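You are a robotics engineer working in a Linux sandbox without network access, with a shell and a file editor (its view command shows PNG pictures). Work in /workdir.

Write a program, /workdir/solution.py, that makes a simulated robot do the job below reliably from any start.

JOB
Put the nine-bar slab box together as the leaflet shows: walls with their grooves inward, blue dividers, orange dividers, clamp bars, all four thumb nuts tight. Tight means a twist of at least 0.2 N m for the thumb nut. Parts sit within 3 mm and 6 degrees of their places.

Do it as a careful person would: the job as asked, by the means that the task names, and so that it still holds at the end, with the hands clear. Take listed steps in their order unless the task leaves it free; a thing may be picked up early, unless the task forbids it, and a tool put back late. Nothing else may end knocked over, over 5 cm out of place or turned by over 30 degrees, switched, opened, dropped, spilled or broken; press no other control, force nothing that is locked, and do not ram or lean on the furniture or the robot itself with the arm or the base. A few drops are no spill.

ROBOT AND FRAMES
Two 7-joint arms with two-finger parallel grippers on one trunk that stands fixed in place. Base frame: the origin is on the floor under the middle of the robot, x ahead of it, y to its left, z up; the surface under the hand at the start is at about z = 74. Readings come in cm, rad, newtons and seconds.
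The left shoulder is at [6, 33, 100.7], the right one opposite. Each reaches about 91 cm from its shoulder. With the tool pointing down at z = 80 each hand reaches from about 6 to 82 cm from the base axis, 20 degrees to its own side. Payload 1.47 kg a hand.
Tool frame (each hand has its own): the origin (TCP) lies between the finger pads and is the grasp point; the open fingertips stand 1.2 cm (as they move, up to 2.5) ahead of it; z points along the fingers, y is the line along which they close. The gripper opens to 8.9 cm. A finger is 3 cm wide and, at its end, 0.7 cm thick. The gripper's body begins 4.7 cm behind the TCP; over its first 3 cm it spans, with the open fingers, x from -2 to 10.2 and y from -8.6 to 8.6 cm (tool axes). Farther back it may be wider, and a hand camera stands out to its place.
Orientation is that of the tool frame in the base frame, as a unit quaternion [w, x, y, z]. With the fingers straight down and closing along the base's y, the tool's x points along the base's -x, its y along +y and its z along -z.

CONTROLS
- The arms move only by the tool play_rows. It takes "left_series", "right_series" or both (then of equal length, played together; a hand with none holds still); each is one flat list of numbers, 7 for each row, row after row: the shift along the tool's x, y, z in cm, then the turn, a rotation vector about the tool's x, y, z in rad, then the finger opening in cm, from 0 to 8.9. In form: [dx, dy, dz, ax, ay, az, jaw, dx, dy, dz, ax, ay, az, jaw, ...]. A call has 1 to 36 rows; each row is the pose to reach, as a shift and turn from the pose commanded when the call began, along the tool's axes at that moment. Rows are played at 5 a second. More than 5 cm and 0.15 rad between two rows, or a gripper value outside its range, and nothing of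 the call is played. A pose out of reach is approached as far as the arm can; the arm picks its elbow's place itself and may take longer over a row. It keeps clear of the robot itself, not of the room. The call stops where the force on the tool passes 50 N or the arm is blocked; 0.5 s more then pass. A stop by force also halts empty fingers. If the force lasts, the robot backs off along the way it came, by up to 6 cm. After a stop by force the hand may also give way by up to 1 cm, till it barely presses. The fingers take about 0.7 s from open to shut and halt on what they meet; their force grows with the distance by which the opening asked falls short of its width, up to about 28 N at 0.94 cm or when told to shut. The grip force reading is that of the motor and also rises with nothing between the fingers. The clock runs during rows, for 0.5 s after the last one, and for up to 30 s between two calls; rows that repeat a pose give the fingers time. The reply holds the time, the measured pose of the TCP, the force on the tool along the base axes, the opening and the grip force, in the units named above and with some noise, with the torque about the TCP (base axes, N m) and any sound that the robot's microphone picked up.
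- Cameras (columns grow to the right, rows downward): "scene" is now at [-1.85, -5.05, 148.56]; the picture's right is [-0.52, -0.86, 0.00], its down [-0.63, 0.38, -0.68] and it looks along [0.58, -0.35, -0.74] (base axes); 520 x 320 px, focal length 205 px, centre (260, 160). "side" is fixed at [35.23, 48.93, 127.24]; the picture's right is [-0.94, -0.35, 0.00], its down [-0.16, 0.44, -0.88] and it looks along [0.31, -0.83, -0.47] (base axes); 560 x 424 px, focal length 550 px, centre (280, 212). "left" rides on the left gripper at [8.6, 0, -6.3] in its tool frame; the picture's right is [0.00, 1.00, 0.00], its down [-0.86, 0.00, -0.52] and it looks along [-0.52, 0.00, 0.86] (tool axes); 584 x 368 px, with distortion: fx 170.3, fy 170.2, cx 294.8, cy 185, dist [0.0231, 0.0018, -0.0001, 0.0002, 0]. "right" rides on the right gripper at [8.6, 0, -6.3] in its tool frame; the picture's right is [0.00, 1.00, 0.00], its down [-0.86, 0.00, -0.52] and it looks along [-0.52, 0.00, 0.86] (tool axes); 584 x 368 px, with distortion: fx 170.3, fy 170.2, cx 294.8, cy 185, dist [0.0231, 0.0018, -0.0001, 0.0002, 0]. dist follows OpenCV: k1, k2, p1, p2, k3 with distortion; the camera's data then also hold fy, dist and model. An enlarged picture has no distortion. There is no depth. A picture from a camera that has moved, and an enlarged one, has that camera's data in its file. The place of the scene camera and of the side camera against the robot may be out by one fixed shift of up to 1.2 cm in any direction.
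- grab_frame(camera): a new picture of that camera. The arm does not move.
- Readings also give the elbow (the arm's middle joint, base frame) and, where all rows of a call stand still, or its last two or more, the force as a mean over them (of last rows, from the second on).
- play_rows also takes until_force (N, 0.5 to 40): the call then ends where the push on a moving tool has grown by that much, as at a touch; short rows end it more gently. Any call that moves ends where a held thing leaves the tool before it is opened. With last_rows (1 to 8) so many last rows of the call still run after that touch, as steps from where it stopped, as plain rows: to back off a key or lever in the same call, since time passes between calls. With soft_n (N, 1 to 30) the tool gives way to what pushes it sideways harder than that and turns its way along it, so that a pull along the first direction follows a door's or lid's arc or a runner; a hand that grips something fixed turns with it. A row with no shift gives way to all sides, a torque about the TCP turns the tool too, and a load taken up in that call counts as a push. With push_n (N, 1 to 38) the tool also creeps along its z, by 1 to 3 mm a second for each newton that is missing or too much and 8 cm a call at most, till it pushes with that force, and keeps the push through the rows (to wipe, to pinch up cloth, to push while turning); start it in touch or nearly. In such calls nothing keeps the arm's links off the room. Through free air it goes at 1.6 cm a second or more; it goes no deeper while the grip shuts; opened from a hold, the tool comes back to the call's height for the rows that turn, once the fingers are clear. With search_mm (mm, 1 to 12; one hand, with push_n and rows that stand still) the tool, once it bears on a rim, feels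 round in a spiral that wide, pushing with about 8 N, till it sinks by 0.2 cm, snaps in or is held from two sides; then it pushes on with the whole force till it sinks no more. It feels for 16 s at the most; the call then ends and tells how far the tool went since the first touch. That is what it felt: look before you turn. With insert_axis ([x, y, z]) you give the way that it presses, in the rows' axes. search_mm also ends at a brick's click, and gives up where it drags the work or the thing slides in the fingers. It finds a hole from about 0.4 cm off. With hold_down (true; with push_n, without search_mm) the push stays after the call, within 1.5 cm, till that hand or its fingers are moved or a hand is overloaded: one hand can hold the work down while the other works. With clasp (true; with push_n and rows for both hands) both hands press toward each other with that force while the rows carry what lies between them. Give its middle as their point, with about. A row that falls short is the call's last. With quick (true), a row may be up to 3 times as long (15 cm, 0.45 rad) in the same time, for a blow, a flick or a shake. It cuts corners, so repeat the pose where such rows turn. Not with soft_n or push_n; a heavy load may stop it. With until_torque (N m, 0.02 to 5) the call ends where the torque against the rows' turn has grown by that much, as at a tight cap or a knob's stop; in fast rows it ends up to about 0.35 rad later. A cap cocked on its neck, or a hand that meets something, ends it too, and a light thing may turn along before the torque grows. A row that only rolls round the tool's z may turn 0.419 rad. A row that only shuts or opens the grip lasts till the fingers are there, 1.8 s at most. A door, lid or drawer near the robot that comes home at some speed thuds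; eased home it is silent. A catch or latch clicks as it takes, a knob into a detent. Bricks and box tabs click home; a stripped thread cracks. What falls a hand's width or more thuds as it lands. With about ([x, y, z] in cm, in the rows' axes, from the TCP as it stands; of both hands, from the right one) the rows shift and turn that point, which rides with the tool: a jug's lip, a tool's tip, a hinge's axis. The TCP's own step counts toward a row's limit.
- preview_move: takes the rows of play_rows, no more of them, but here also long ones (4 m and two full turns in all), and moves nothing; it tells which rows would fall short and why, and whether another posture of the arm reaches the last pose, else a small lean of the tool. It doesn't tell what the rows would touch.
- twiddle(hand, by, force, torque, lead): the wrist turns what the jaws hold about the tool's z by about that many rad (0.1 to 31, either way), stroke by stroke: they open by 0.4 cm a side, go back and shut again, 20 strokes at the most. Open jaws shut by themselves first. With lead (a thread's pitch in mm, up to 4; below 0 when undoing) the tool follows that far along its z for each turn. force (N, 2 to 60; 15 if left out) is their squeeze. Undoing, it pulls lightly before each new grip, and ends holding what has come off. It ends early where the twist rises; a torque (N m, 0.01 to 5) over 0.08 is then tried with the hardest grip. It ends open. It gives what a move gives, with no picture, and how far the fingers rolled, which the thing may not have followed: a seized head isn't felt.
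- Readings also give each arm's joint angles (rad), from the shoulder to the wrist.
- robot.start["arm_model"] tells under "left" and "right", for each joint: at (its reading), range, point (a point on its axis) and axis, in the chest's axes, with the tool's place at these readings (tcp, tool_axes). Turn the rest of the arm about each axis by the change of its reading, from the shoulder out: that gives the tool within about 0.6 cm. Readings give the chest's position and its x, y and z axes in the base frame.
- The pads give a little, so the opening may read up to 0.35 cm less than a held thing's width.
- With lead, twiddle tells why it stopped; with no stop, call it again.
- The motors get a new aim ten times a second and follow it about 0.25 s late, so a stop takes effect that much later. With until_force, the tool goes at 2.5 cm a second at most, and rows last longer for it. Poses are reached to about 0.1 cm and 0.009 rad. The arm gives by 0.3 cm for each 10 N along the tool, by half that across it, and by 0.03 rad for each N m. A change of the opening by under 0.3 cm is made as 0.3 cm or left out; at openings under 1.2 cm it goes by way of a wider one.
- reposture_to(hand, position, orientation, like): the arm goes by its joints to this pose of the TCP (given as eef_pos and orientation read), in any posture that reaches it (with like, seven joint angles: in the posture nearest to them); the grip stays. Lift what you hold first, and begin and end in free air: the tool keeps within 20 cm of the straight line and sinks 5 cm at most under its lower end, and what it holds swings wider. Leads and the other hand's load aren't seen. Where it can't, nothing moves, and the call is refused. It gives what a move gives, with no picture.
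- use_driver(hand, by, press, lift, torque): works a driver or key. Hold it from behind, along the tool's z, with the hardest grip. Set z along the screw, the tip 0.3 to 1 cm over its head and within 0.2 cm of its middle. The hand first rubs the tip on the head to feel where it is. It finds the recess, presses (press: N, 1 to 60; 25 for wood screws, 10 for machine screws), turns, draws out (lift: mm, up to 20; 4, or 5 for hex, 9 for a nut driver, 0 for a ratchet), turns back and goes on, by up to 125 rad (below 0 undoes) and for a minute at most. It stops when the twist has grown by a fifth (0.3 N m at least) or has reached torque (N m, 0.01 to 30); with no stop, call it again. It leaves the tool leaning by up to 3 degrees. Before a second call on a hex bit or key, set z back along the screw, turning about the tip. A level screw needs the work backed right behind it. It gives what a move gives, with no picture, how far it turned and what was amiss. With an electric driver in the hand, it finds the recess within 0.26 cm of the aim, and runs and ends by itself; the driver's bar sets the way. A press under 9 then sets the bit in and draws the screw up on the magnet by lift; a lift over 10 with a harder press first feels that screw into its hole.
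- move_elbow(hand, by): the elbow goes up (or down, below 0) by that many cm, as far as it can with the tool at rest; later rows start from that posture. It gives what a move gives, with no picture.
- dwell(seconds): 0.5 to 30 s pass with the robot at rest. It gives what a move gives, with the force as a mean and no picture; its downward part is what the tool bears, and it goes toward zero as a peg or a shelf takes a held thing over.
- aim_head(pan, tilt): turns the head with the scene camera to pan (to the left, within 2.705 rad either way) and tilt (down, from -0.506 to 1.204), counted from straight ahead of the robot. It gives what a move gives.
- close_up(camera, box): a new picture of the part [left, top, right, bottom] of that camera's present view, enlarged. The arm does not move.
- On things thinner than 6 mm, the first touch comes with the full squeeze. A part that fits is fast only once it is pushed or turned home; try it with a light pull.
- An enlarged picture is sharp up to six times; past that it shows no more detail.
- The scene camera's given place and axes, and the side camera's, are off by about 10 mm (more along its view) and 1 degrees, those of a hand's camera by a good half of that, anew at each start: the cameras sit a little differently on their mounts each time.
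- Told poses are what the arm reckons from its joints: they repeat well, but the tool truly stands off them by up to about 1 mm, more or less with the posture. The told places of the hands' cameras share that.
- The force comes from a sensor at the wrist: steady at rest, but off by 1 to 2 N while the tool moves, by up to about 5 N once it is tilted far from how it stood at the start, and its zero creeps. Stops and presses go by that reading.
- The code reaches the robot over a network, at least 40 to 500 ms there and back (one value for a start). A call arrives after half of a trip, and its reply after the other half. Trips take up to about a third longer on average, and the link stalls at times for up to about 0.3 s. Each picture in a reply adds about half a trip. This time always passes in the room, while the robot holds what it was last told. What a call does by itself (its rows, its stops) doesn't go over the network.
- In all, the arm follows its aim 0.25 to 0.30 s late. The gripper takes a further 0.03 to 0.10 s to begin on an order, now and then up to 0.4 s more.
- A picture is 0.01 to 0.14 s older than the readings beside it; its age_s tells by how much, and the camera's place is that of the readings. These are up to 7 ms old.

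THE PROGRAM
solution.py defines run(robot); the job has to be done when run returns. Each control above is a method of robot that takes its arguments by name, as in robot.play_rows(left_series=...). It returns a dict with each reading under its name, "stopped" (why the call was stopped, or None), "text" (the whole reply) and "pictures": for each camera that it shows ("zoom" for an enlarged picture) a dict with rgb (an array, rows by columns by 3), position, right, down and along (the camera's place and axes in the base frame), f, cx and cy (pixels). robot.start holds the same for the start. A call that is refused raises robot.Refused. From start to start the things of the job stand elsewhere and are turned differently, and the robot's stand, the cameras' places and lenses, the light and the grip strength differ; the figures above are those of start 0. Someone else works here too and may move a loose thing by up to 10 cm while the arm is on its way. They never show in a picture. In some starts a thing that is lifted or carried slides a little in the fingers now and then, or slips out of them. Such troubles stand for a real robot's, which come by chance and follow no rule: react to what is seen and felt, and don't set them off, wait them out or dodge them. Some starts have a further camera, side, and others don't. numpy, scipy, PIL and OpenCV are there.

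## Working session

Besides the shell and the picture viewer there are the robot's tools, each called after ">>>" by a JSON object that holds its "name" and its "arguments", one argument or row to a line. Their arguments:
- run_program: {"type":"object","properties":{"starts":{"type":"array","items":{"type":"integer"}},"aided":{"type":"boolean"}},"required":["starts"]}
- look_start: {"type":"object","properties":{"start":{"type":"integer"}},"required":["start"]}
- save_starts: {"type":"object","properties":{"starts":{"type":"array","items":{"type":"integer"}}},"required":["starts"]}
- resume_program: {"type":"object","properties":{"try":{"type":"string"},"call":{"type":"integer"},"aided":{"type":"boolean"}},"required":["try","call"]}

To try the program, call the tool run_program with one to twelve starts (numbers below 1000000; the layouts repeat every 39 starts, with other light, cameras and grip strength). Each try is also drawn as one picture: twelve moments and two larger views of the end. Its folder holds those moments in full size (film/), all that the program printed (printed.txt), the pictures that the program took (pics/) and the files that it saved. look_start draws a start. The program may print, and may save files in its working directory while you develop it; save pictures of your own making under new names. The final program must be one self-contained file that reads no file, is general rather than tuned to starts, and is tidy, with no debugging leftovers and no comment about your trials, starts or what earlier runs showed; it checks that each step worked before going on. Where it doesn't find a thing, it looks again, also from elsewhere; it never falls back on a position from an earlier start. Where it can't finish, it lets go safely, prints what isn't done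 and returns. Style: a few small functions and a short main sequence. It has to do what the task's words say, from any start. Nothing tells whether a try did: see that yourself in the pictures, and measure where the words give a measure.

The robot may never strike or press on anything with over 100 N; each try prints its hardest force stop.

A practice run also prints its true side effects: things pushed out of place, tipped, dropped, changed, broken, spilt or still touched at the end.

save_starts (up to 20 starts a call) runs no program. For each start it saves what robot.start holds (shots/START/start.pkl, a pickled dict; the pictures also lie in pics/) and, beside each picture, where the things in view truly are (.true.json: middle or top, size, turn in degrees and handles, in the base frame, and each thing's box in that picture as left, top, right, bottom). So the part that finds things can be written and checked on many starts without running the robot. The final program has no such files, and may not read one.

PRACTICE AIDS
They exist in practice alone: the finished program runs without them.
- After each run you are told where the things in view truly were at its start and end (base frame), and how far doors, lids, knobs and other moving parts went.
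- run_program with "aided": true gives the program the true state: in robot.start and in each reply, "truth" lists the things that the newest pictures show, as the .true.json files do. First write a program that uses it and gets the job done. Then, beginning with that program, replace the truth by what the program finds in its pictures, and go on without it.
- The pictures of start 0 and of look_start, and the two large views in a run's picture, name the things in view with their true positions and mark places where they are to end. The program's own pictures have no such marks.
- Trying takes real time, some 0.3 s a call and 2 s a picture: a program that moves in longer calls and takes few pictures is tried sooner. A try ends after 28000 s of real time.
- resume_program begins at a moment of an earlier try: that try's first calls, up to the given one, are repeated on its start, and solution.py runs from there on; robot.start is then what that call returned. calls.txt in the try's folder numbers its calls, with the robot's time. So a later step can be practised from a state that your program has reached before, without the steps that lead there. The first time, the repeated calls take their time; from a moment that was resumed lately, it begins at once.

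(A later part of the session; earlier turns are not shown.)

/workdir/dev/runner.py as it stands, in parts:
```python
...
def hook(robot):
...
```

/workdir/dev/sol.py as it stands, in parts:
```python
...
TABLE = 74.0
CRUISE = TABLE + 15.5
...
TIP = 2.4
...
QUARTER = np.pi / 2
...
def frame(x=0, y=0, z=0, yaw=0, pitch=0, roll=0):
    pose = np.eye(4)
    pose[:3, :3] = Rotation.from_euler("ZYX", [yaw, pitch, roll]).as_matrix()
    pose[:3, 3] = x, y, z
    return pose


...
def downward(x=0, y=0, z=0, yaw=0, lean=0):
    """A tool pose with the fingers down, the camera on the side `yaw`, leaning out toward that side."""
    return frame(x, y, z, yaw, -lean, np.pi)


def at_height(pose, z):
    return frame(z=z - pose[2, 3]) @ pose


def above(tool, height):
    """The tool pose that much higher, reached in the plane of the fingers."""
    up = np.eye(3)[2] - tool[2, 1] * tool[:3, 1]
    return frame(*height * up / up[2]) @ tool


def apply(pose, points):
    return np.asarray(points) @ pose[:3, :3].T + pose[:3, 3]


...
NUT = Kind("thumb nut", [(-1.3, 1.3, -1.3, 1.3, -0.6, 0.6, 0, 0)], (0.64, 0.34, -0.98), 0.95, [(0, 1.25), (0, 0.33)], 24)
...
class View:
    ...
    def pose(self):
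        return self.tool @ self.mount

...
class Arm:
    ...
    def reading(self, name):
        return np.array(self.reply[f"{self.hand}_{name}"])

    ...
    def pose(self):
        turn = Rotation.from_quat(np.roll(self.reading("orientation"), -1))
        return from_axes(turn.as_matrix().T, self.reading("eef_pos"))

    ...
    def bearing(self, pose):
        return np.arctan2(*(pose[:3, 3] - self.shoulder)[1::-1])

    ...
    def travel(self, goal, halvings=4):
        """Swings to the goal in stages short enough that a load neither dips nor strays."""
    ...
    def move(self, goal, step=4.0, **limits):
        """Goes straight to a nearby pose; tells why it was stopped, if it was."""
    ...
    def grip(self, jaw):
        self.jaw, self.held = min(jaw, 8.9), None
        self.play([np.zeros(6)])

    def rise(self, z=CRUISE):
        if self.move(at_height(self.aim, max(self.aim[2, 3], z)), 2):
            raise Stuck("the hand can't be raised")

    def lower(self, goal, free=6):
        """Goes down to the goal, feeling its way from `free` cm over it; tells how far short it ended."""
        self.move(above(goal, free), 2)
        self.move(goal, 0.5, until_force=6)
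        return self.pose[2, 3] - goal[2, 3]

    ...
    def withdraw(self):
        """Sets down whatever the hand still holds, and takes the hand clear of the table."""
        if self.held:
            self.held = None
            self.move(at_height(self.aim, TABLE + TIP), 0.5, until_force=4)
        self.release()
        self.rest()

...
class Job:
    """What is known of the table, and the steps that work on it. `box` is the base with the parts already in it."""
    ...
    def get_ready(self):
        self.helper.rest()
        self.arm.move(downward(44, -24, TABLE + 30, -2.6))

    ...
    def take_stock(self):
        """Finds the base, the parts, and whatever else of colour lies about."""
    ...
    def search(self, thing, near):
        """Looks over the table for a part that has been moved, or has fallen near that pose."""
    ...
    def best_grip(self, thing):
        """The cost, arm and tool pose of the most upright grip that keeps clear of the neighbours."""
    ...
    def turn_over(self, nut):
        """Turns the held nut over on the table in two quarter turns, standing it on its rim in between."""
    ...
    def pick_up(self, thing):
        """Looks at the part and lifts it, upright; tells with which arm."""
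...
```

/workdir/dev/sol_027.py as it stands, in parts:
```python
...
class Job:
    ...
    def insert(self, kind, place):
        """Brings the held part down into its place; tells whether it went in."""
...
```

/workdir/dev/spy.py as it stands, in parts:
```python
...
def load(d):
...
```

View /workdir/runs/049_start132/film.png

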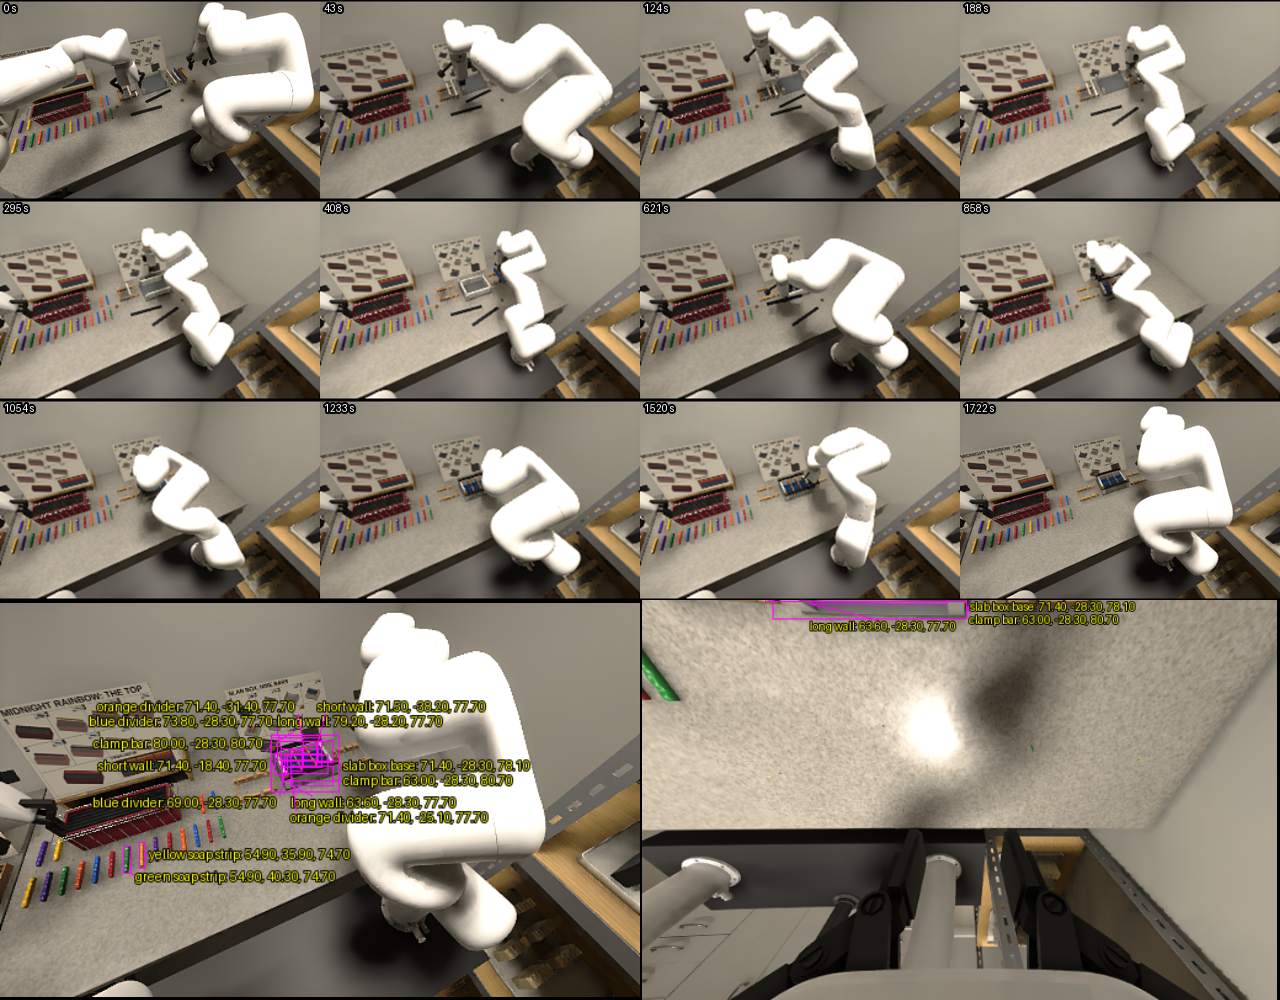

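```bash
cd /workdir; cat > dev/last.py <<'E'
import sys,glob,os,cv2,numpy as np
tiles=[]
for d in sorted(glob.glob(f'/workdir/runs/{sys.argv[1]}_*')):
    f=sorted(glob.glob(d+'/pics/*_right.png'),key=lambda p:int(os.path.basename(p).split('_')[0]))[-int(sys.argv[2]) if len(sys.argv)>2 else -1]
    im=cv2.imread(f)[0:300,92:492].copy(); cv2.putText(im,d.split('start')[-1],(4,20),0,0.7,(0,255,255),2); tiles.append(im)
while len(tiles)%4: tiles.append(0*tiles[0])
cv2.imwrite(f'/workdir/pics/last_{sys.argv[1]}.png',np.vstack([np.hstack(tiles[i:i+4]) for i in range(0,len(tiles),4)]))
E
python3 dev/last.py 049
cat > dev/surv.py <<'E'
"""unaided runs: where the extra surveys were, and where the camera looked just before"""
import sys,glob,os,json,numpy as np
for d in sorted(glob.glob(f'/workdir/runs/{sys.argv[1]}*')):
    fs=sorted(glob.glob(d+'/pics/*_right.json'),key=lambda p:int(os.path.basename(p).split('_')[0]))
    rows=[(int(os.path.basename(f).split('_')[0]),json.load(open(f))) for f in fs]
    hi=[n for n,j in rows if j['position'][2]>108]
    starts=[n for k,n in enumerate(hi[1:]) if k%8==0]
    print(os.path.basename(d),len(hi),starts)
E
cat runs/049_start132/pics/989_right.json; echo; python3 dev/surv.py 049
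```

```text
{"position": [64.71, -38.79, 95.94], "right": [-0.0012, -1.0, 0.0033], "down": [-0.8545, 0.0027, 0.5193], "along": [-0.5193, -0.0023, -0.8545], "f": 170.3, "cx": 294.8, "cy": 185.0, "fy": 170.2, "dist": [0.0231, 0.0018, -0.0001, 0.0002, 0], "model": "radial", "age_s": 0.091}
049_start125 24 [12, 280, 763]
049_start126 89 [8, 115, 616, 664, 758, 1239, 1323, 1401, 1486, 1532, 1616]
049_start127 17 [8, 38]
049_start128 9 [9]
049_start129 9 [8]
049_start130 16 [12, 875]
049_start131 17 [8, 922]
049_start132 33 [9, 58, 794, 819]
049_start133 25 [9, 86, 200]
049_start134 81 [9, 61, 216, 548, 680, 832, 857, 1069, 1158, 1256]
049_start135 9 [8]
049_start156 17 [8, 446]
```

View /workdir/pics/last_049.png

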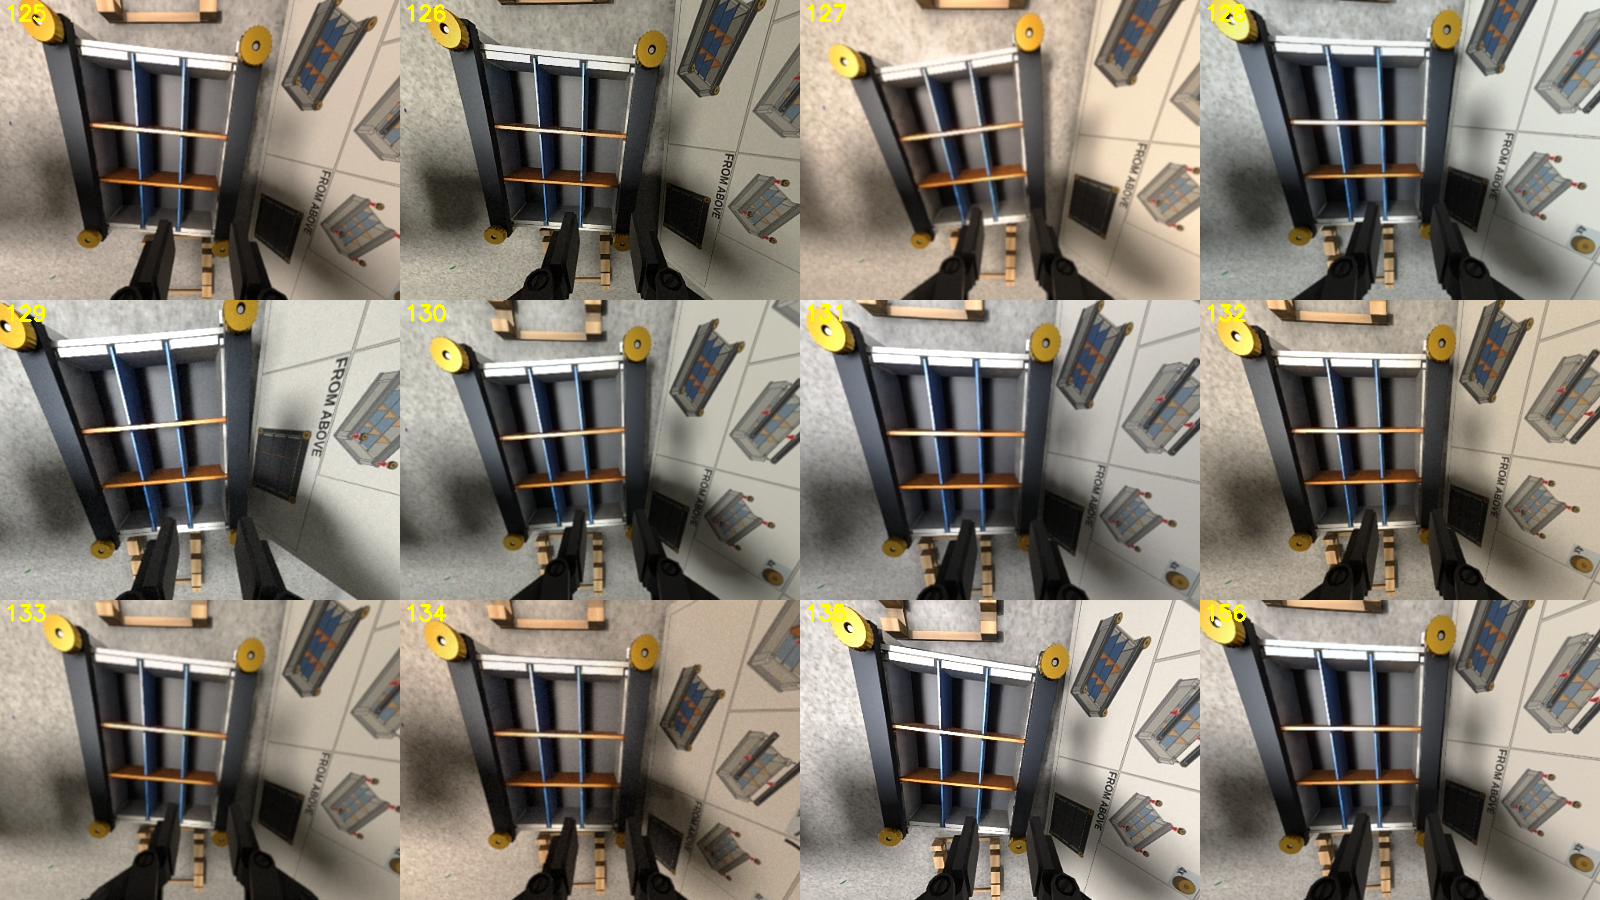

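```bash
cd /workdir; cat > dev/sheet.py <<'E'
"""contact sheet of an unaided run: the close pictures between two calls, and one picture of each survey"""
import sys,glob,os,json,cv2,numpy as np
d='/workdir/runs/'+sys.argv[1]; lo,hi=int(sys.argv[2]),int(sys.argv[3])
num=lambda p:int(os.path.basename(p).split('_')[0])
fs=[f for f in sorted(glob.glob(d+'/pics/*_right.png'),key=num) if lo<=num(f)<=hi]
tiles=[];run=0;prev=-9
for f in fs:
    j=json.load(open(f[:-3]+'json')); high=j['position'][2]>108
    run=run+1 if high else 0
    if high and run not in(1,4): continue
    if not high and num(f)-prev<=4: prev=-9; continue
    prev=num(f) if not high else -9
    im=cv2.resize(cv2.imread(f)[0:300,92:492],(320,240),interpolation=cv2.INTER_AREA); cv2.putText(im,f'{num(f)}'+(' S' if high else ''),(4,20),0,0.6,(0,0,255),2); tiles.append(im)
print(len(tiles))
while len(tiles)%5: tiles.append(0*tiles[0])
cv2.imwrite(f'/workdir/pics/sheet_{sys.argv[1]}_{lo}.png',np.vstack([np.hstack(tiles[i:i+5]) for i in range(0,len(tiles),5)]))
E
python3 dev/sheet.py 049_start126 560 900; python3 dev/sheet.py 049_start126 1200 1700
```

```text
19
34
```

View /workdir/pics/sheet_049_start126_560.png

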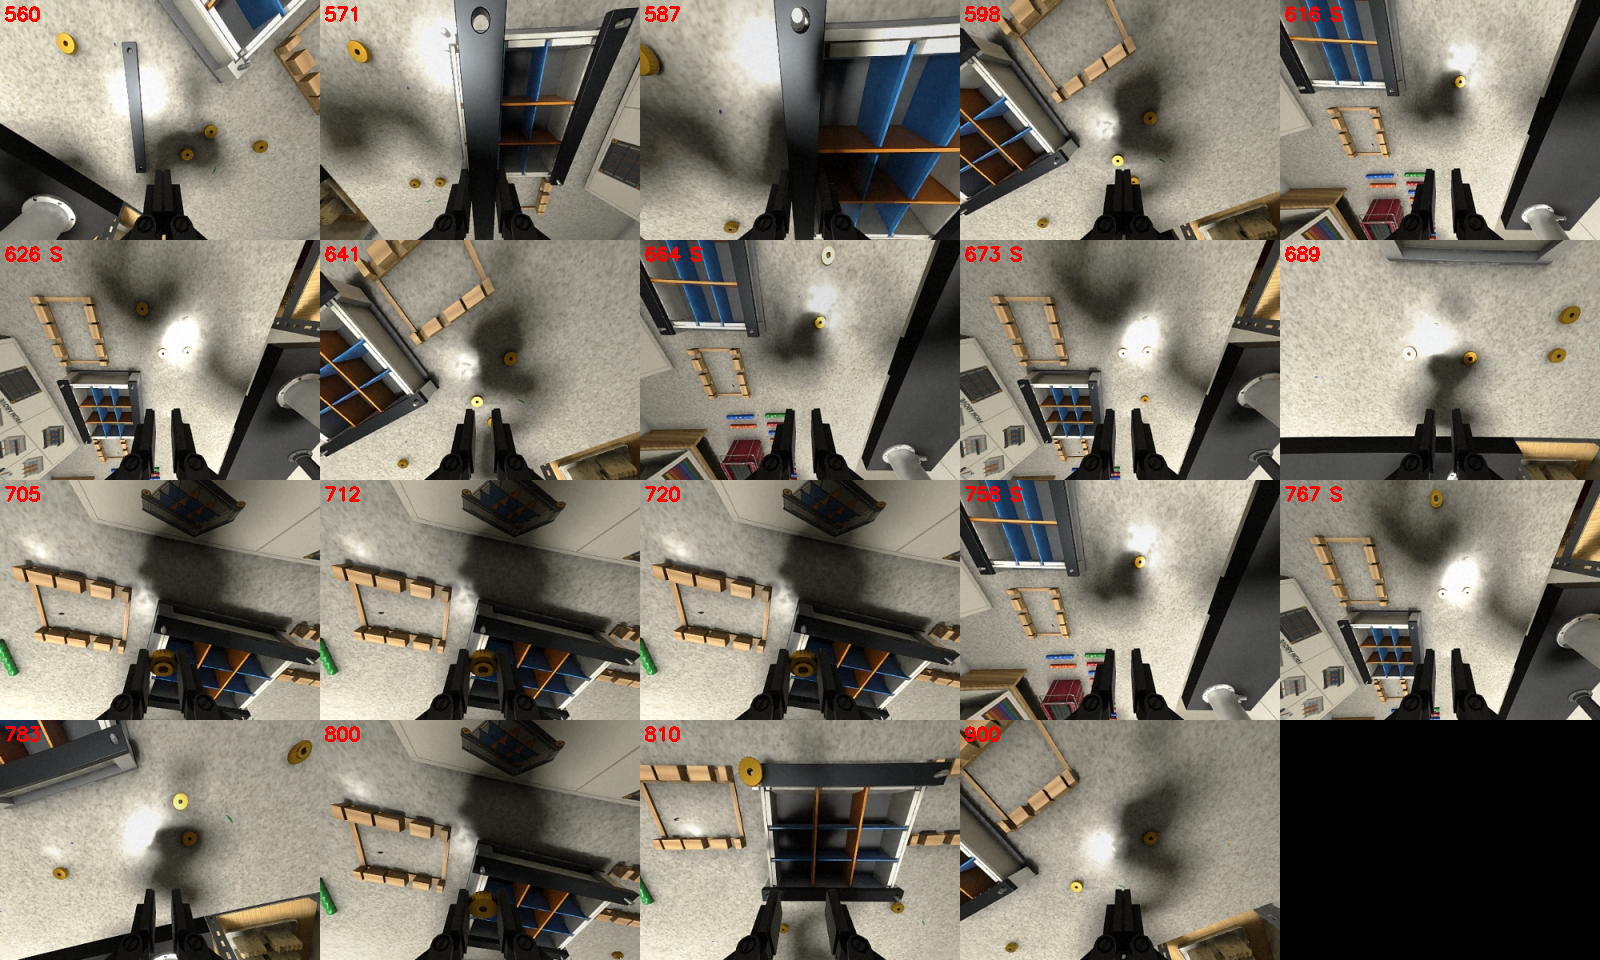

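View /workdir/pics/sheet_049_start126_1200.png

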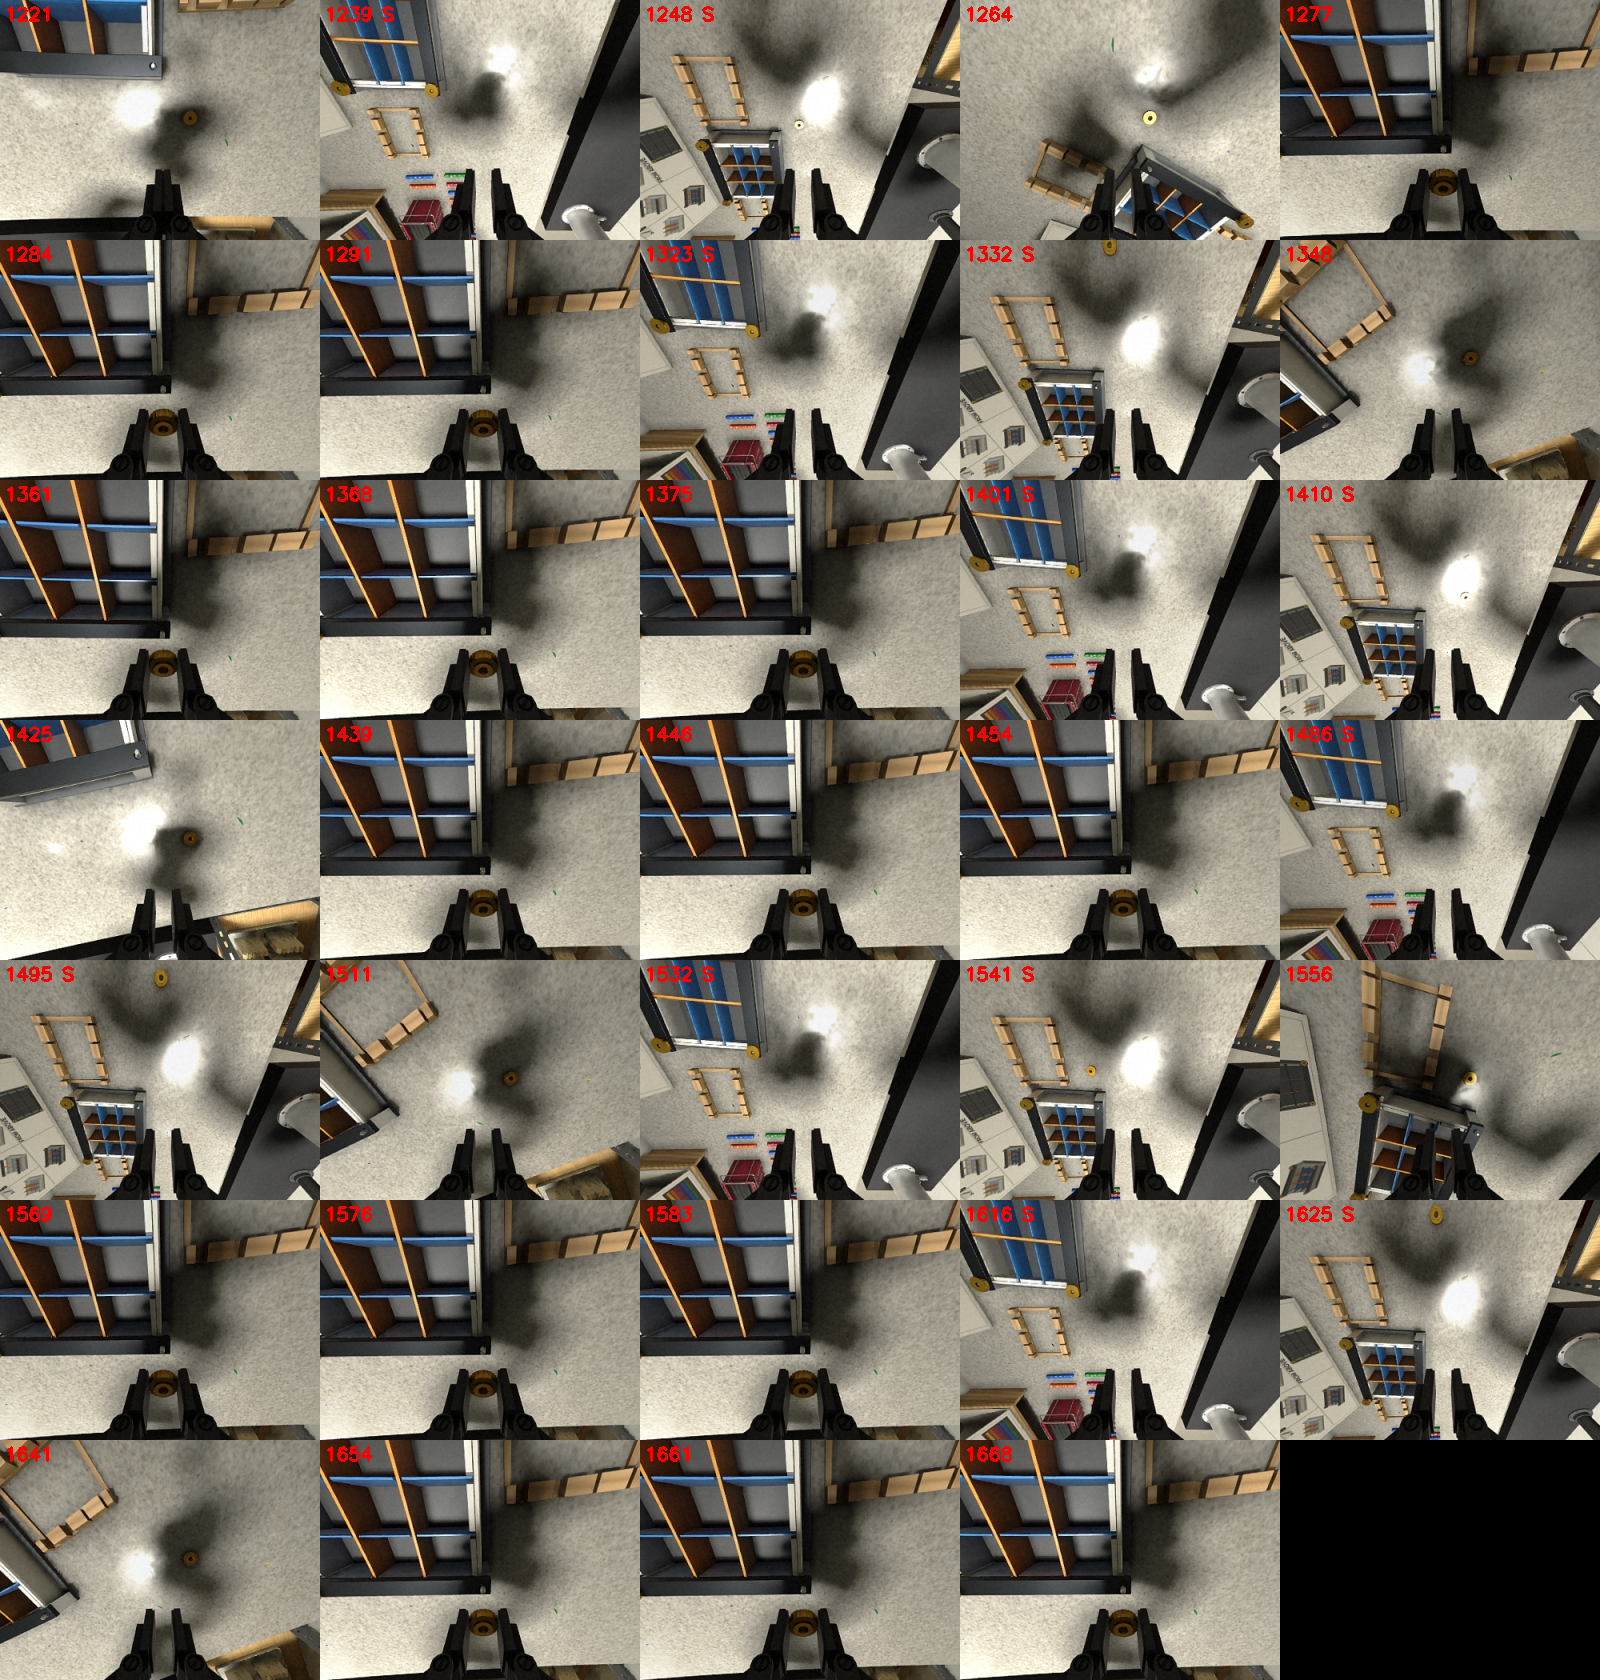

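```bash
cd /workdir; python3 dev/sheet.py 049_start134 520 1400; python3 - <<'E'
import re
L=[l.split() for l in open('/workdir/runs/049_start126/calls.txt')]
ab={'play_rows':'p','reposture_to':'R','dwell':'d','grab_frame':'G'}
for a,b in((598,616),(641,664),(720,758),(1221,1239),(1291,1323),(1375,1401),(1454,1486),(1511,1532),(1583,1616),(1668,1780)):
    print(a,' '.join(f"{ab[L[i][3]]}{float(L[i][1])-float(L[i-1][1]):.0f}" for i in range(a-1,b)))
E
```

```text
46
598 p1 R2 R2 R1 p1 p1 R1 p1 p1 R2 R4 d2 G0 R3 d2 G0 R3 d2 G1
641 p3 p2 p3 p1 R2 R2 R2 R2 d2 G0 R2 p2 p8 p2 R1 d2 G1 R2 p2 p8 p2 R1 d1 G0
720 R3 d1 G0 R4 d2 G0 R2 d2 G0 R2 p1 p2 p4 p2 p2 p1 R2 R2 R2 R2 R2 d1 G0 R2 p2 p8 p3 p1 p2 p2 R4 d2 G1 R2 d2 G0 R3 p1 p4
1221 d1 G0 R2 p1 p20 p2 R4 p2 p4 p1 p3 R3 R2 p1 p2 p4 p2 p1 p2
1291 G0 R2 p1 p7 p2 R1 d2 G0 R2 p1 p7 p2 R1 d1 G0 R2 p1 p8 p2 R3 p2 p4 p1 p2 R2 R2 p1 p2 p4 p2 p2 p1 p1
1375 G0 R2 p1 p5 p2 R1 d2 G0 R2 p2 p5 p2 R3 p2 p4 p2 p2 R2 R2 R2 p1 p2 p3 p2 p2 p2 R1
1454 p1 p1 R2 R4 d2 G0 R3 d2 G0 R2 d2 G0 R3 d1 G0 R5 d2 G0 R3 d1 G0 R3 d1 G0 R4 d2 G0 R6 d2 G0 R2 d2 G0
1511 R2 p1 p5 p2 R3 p2 p4 p1 p2 R2 R2 R2 p1 p2 p4 p1 p2 p2 R1 p2 p2 p3
1583 p8 p2 R1 d2 G1 R2 p1 p7 p2 R1 d2 G0 R2 p2 p18 p3 p1 p1 p1 p1 p1 p1 p1 p1 R3 R2 R2 p2 p4 p1 p2 R2 p1 p2
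1668 p1 p2 p2 R2 R2 R2 R3 d2 G0 R2 d1 G1 R3 p2 p4 p1 p2 p1 p1 p4 p1 p3 p1 p2 p4 p1 p3 p1 p2 p3 p1 p4 p1 p2 p3 p2 p4 p1 p2 p3 p1 p3 p1 p2 p4 p1 p4 p1 p2 p3 p1 p3 p1 p2 p2 p1 p1 p1 p2 p9 p1 p2 p1 p1 p9 p2 p2 p1 p2 p8 p1 p2 p1 p1 p9 p2 p2 p1 p2 p3 p1 p2 R2 p2 p1 p4 p2 R4 d2 G0 R2 d2 G0 R3 p2 p1 p4 p1 p4 p2 p2 R2 d2 G0 R2 d2 G0 p2 p1 R1 p2 p1 R3
```

View /workdir/pics/sheet_049_start134_520.png

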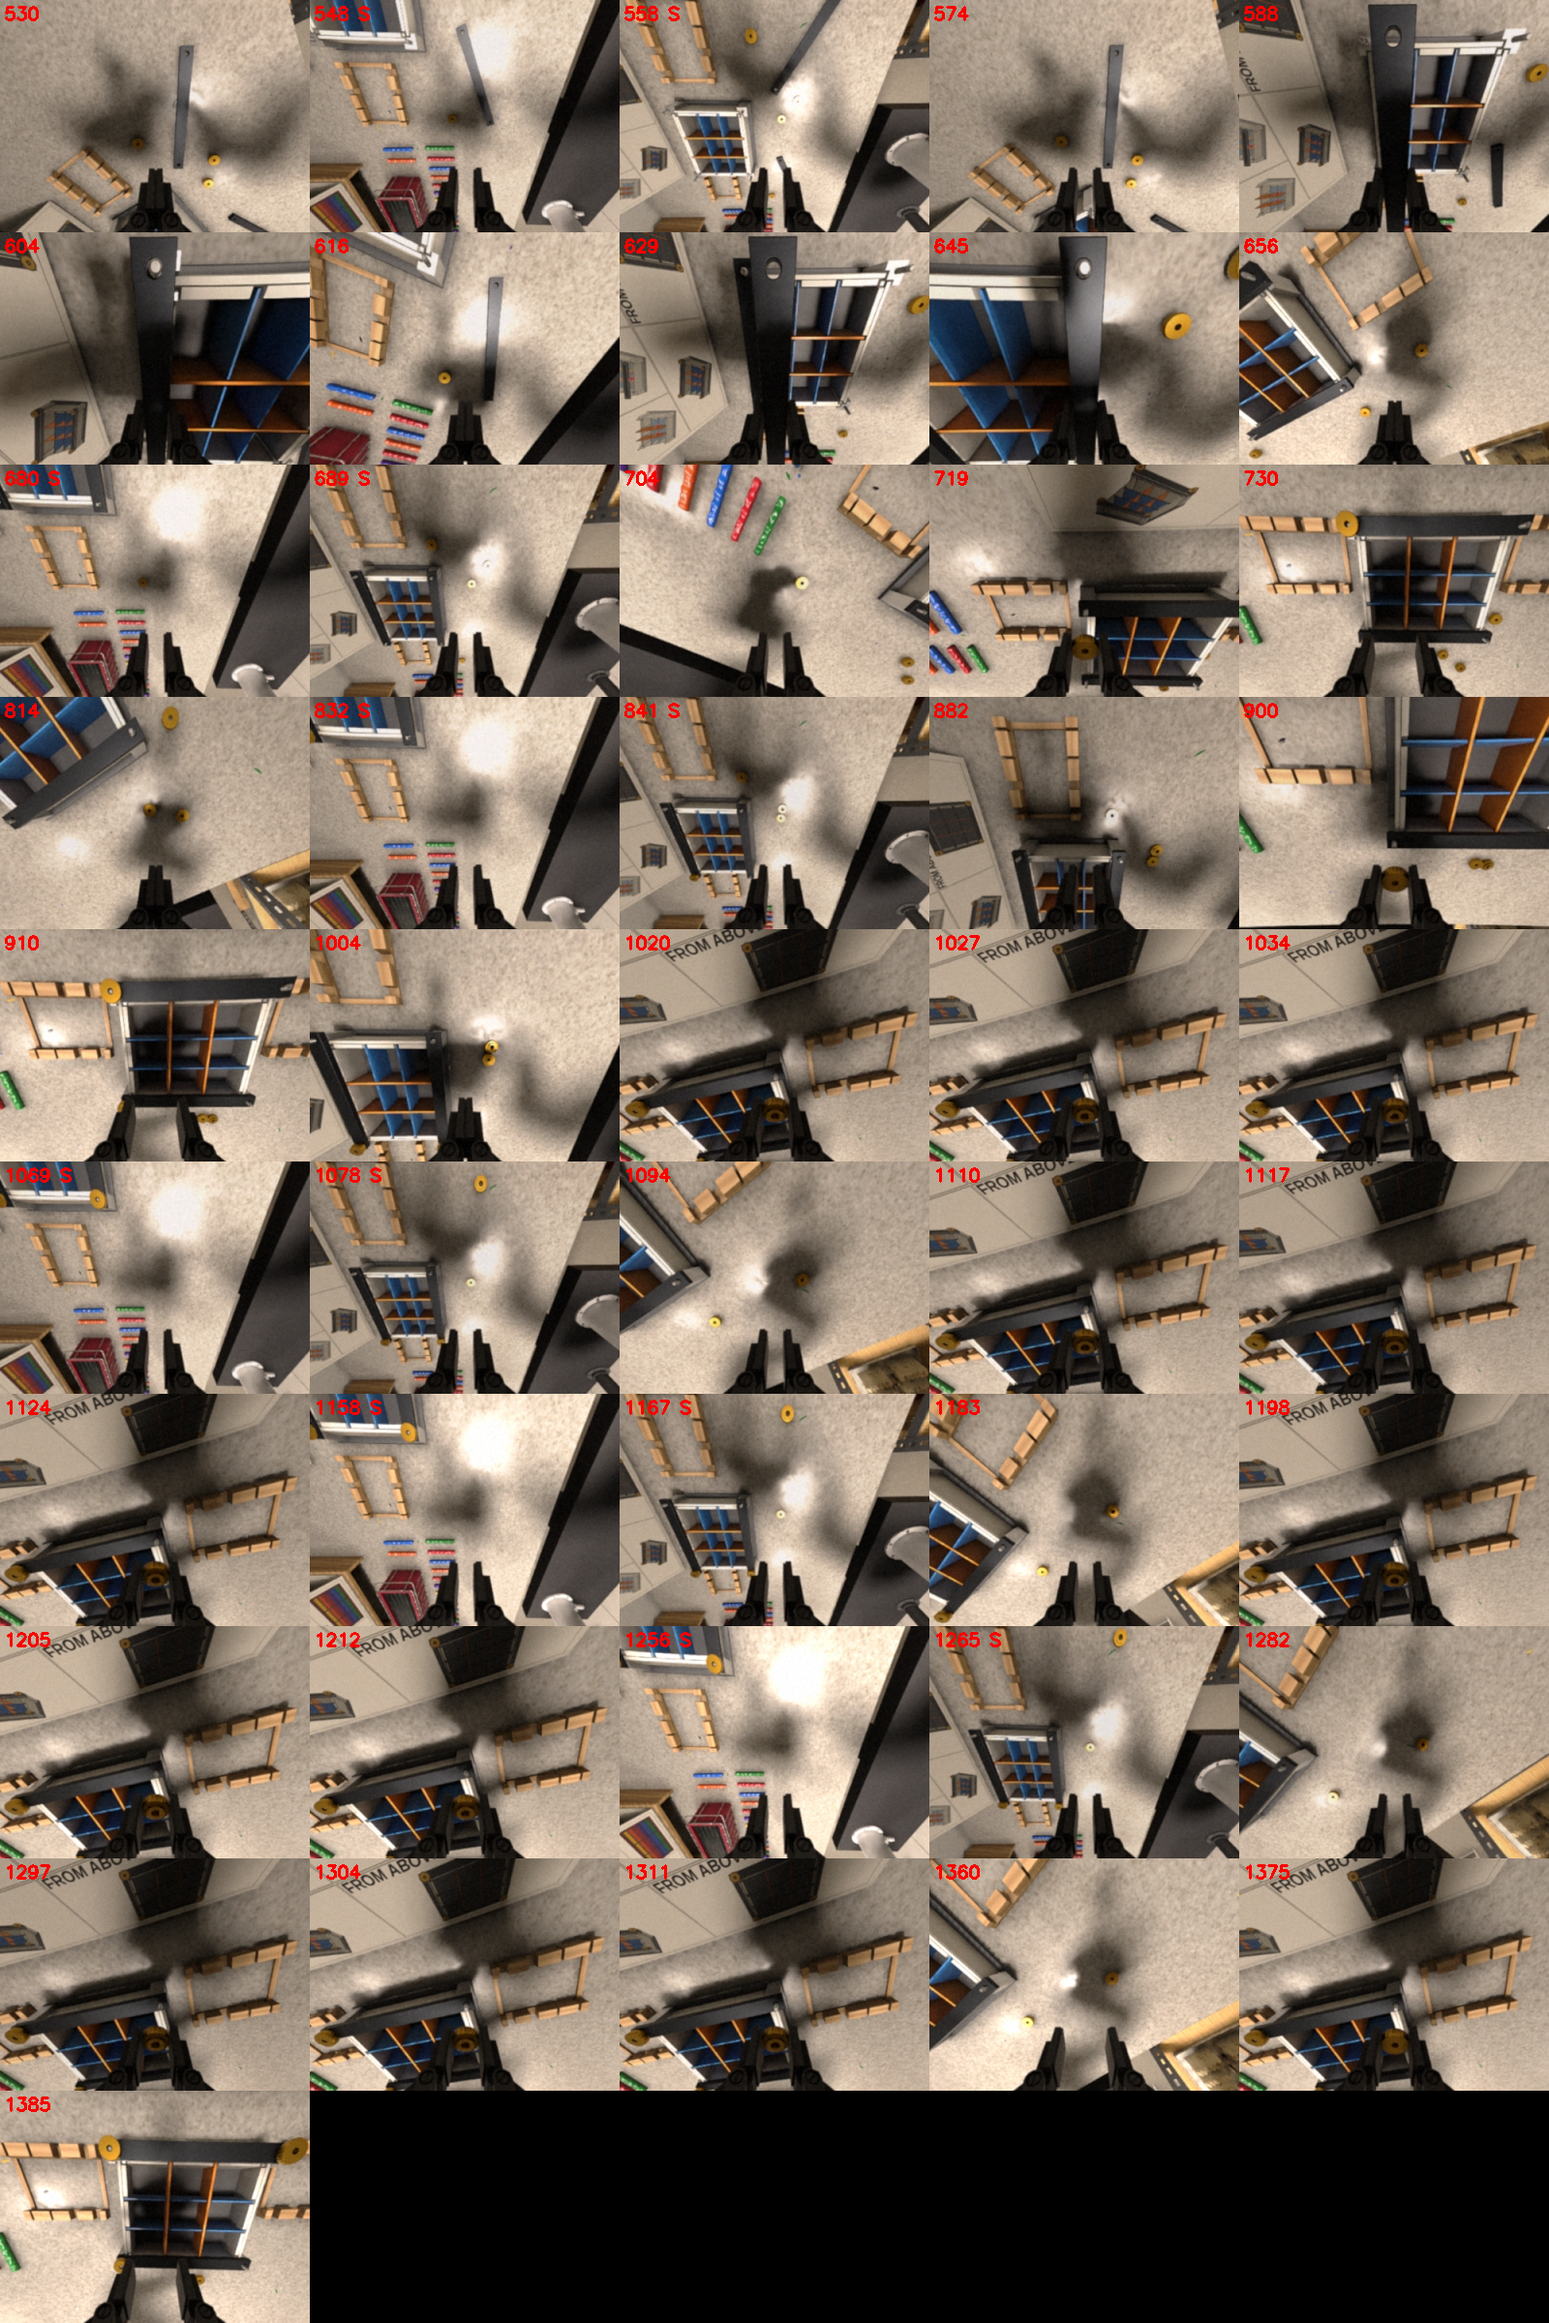

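```bash
cd /workdir; cat dev/nuts1.py; echo -----; cat dev/spy.py; python3 - <<'E'
L=[l.split() for l in open('/workdir/runs/049_start126/calls.txt')]
ab={'play_rows':'p','reposture_to':'R','dwell':'d','grab_frame':'G'}
for a,b in((666,712),(1230,1262),(1308,1335),(1386,1420),(1514,1550),(1606,1650)):
    print(a,' '.join(f"{ab[L[i][3]]}{float(L[i][1])-float(L[i-1][1]):.0f}" for i in range(a-1,b)))
E
```

```text
"""practice fixture: nut turning and nut drops on the bare table"""
import sys; sys.path.insert(0,'/workdir/dev')
from runner import *
def run(robot):
    robot=hook(robot); rng=np.random.default_rng(1)
    def tell(t,w):
        job.arm.rest(); robot.grab_frame(camera='scene'); u=min((u for u in robot.truth if u['name']=='thumb nut'),key=lambda u:norm(u['centre'][:2]-t.pose[:2,3]),default=dict(centre=0,tilt=0)); print(w,c4(t.pose)[[0,1,2,5]].round(1),u['centre'],u['tilt'])
    try:
        job=Job(robot); a=job.arm; job.get_ready(); job.take_stock()
        t=min((t for t in job.loose if t.kind is NUT),key=lambda t:job.best_grip(t)[0])
        job.attempt(t)
        for k in range(2):
            job.pick_up(t); job.turn_over(t); tell(t,'turned')
        for k in range(2):
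            yaw=a.bearing(t.pose)-QUARTER
            b,c=(downward(*t.pose[:2,3],TABLE+z,yaw+dy,lean)@frame(z=-TIP) for z,lean,dy in((.7,-.52,0),(1.2,1.05,.6*k)))
            a.grasp(t,b); a.rise(); a.travel(at_height(c,CRUISE)); a.lower(c); a.release(); tell(t,'rim')
            job.search(t,frame(2,3)@t.pose); tell(t,'found')
            for _ in range(2): job.attempt(t); tell(t,'attempt')
        for k in range(5):
            try:
                job.pick_up(t); a.rise(); let_fall(a,downward(*job.base.pose[:2,3]+rng.normal(size=2)*3,92,0),rng)
            except Lost as l:
                a.withdraw(); job.search(t,*l.args); tell(t,'dropped')
    except Exception: robot.say(traceback.format_exc()); print(traceback.format_exc()[-300:])
-----
"""dev only: wraps the robot, logs every call and keeps the replies for replay"""
import numpy as np, pickle, time, sys, traceback
from scipy.spatial.transform import Rotation
np.set_printoptions(precision=2,suppress=True,linewidth=220)
import warnings; warnings.filterwarnings('ignore','Gimbal')
class Spy:
    def __init__(s,robot):
        s.robot=robot; s.start=robot.start; s.Refused=robot.Refused; s.f=open('log.txt','w'); s.rec=open('replies.pkl','wb'); s.n=0; s.t0=time.time(); s.truth=robot.start.get('truth',[]); s.keep('start',{},robot.start)
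    def keep(s,name,kw,r):
        r=dict(r); r['pictures']={k:{a:b for a,b in p.items() if a!='rgb'} for k,p in r.get('pictures',{}).items()}
        pickle.dump((name,kw,r),s.rec); s.rec.flush()
    def say(s,*a): print(*a,file=s.f,flush=True)
    def __getattr__(s,name):
        def call(**kw):
            try: r=getattr(s.robot,name)(**kw)
            except s.Refused as e: s.say('REFUSED',name,e,{k:v for k,v in kw.items() if 'series' not in k}); s.keep(name,kw,{'refused':str(e)}); raise
            s.n+=1; s.keep(name,kw,r); s.truth=r.get('truth',s.truth); s.say(line(s.n,name,kw,r),'rt=%d'%(time.time()-s.t0)); return r
        return call
def line(n,name,kw,r):
    h='left' if 'left_series' in kw or kw.get('hand')=='left' else 'right'
    if h+'_eef_pos' not in r: return f'{n} {name}'
    a=Rotation.from_quat(r[h+'_orientation'],scalar_first=True).as_euler('ZYX',degrees=True)
    extra=[x[:110] for x in r['text'].split('\n') if not x.startswith(('left_','right_','chest','head','clock','right joints','left joints','stops so','hardest','truth'))]
    return f"{n} {name[:5]} t={r['clock']} p={r[h+'_eef_pos']} a={a[0]:.1f},{-a[1]:.1f},{a[2]%360-180:.1f} F={r[h+'_ft_force']} T={r[h+'_ft_torque']} g={r[h+'_finger_gap']} ".replace(', ',',')+' | '.join(extra)
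def load(d):
    import glob,cv2
    out=[]
    with open(f'/workdir/runs/{d}/replies.pkl','rb') as f:
        while True:
            try: out.append(pickle.load(f))
            except (EOFError,pickle.UnpicklingError): break
    fs=iter(sorted([f for f in glob.glob(f'/workdir/runs/{d}/pics/*.png') if '/000_' not in f],key=lambda f:int(f.split('/')[-1].split('_')[0])))
    for name,kw,r in out[1:]:
        for p in r.get('pictures',{}).values(): p['file']=next(fs)
    return out
666 p1 p11 p2 R3 R2 R2 R2 R2 R2 R2 p2 p4 p1 p2 R2 R2 p1 p2 p4 p2 p2 p2 R1 p1 p2 p3 p5 p1 p1 R1 p2 p2 R3 R4 d1 G0 R3 d2 G0 R3 d2 G0 R4 d2 G0 R5 d1
1230 p1 p3 R3 R2 p1 p2 p4 p2 p1 p2 R1 p1 p2 p3 p5 p1 p1 R1 p2 p2 R3 R4 d2 G0 R3 d1 G0 R2 d2 G0 R3 d2 G0
1308 p8 p2 R3 p2 p4 p1 p2 R2 R2 p1 p2 p4 p2 p2 p1 p1 R1 p1 p1 R3 R4 d2 G1 R3 d2 G1 R3 d2
1386 p2 R3 p2 p4 p2 p2 R2 R2 R2 p1 p2 p3 p2 p2 p2 R1 p1 p2 p3 p5 p1 p1 R1 p2 p3 R3 R4 d2 G0 R3 d1 G0 R2 d1 G1
1514 p2 R3 p2 p4 p1 p2 R2 R2 R2 p1 p2 p4 p1 p2 p2 R1 p2 p2 p3 p5 p1 p1 R1 p2 p3 R3 R4 d2 G0 R3 d2 G0 R3 d2 G0 R4 d2
1606 p1 R3 R2 R2 p2 p4 p1 p2 R2 p1 p2 p4 p2 p2 R2 R2 R2 R2 p2 p3 p1 p2 R2 R2 R2 R2 p1 p2 p4 p2 p2 R2 R2 R2 R2 p2 p4 p2 p2 R3 R2 R2 R2 d2 G0
```

```bash
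cd /workdir; cat > dev/nuts2.py <<'E'
"""practice fixture: the leaning grasp of an upside-down nut, at several heights and shifts"""
import sys; sys.path.insert(0,'/workdir/dev')
from runner import *
def run(robot):
    robot=hook(robot)
    def nut():
        robot.grab_frame(camera='right')
        return min((u for u in robot.truth if u['name']=='thumb nut'),key=lambda u:norm(u['centre'][:2]-t.pose[:2,3]),default=dict(centre=0,tilt=0))
    try:
        job=Job(robot); a=job.arm; job.get_ready(); job.take_stock()
        t=min((t for t in job.loose if t.kind is NUT),key=lambda t:job.best_grip(t)[0])
        for _ in range(4):
            try: job.pick_up(t); job.turn_over(t); break
            except Lost as l: print('lost'); a.withdraw(); job.search(t,*l.args)
        yaw=a.bearing(t.pose)-QUARTER
        for lean in (0,-0.52,1.05):
            for jaw in (4,2.6):
                g=downward(*(t.pose[:2,3]+(-6,0)),TABLE-0.3,yaw,lean)@frame(z=-TIP); a.travel(at_height(g,CRUISE)); a.grip(jaw); print('table',lean,jaw,round(a.lower(g)-0.3,2),a.reading('ft_force')[2],end='; '); a.rise()
        print()
        for h,s in ((0.7,0),(0.6,0),(0.5,0),(0.4,0),(0.55,0.3),(0.45,0.3),(0.35,0.3),(0.25,0.3)):
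            a.travel(downward(*t.pose[:2,3],CRUISE,yaw,0)); u=nut(); t.pose=frame(*u['centre'])
            g=downward(*t.pose[:2,3],TABLE+h,yaw,-0.52)@frame(-s,0,-TIP)
            a.travel(above(g,CRUISE-g[2,3])); a.grip(4); short=a.lower(g); a.grip(0); print(h,s,'tilt',u['tilt'],'short %.2f'%short,'gap',a.gap,'Fz',a.reading('ft_force')[2],a.reading('finger_force'),end=' ')
            a.move(frame(z=3)@g,2); u=nut(); print('up: gap',a.gap,u['centre'][2],u['tilt'])
            a.move(frame(z=0.1)@g,0.5,until_force=4); a.grip(4); a.rise()
    except Exception: robot.say(traceback.format_exc()); print(traceback.format_exc()[-300:])
E
cd dev; python3 - <<'E'
from sol import *
for lean in(-0.52,1.05):
    g=downward(0,0,0,0,lean)@frame(-0.3,0,-TIP); print(lean,apply(g,[(-1.1,0,TIP),(1.1,0,TIP),(10.2,0,-4.7),(-4,0,-4.7)]).round(2))
E
cp nuts2.py ../solution.py
```

```text
-0.52 [[-1.21  0.    0.7 ]
 [ 0.69  0.   -0.4 ]
 [12.12  0.    1.24]
 [-0.2   0.    8.3 ]]
1.05 [[-0.7   0.   -1.21]
 [ 0.4   0.    0.69]
 [-1.23  0.   12.12]
 [-8.3   0.   -0.2 ]]
```

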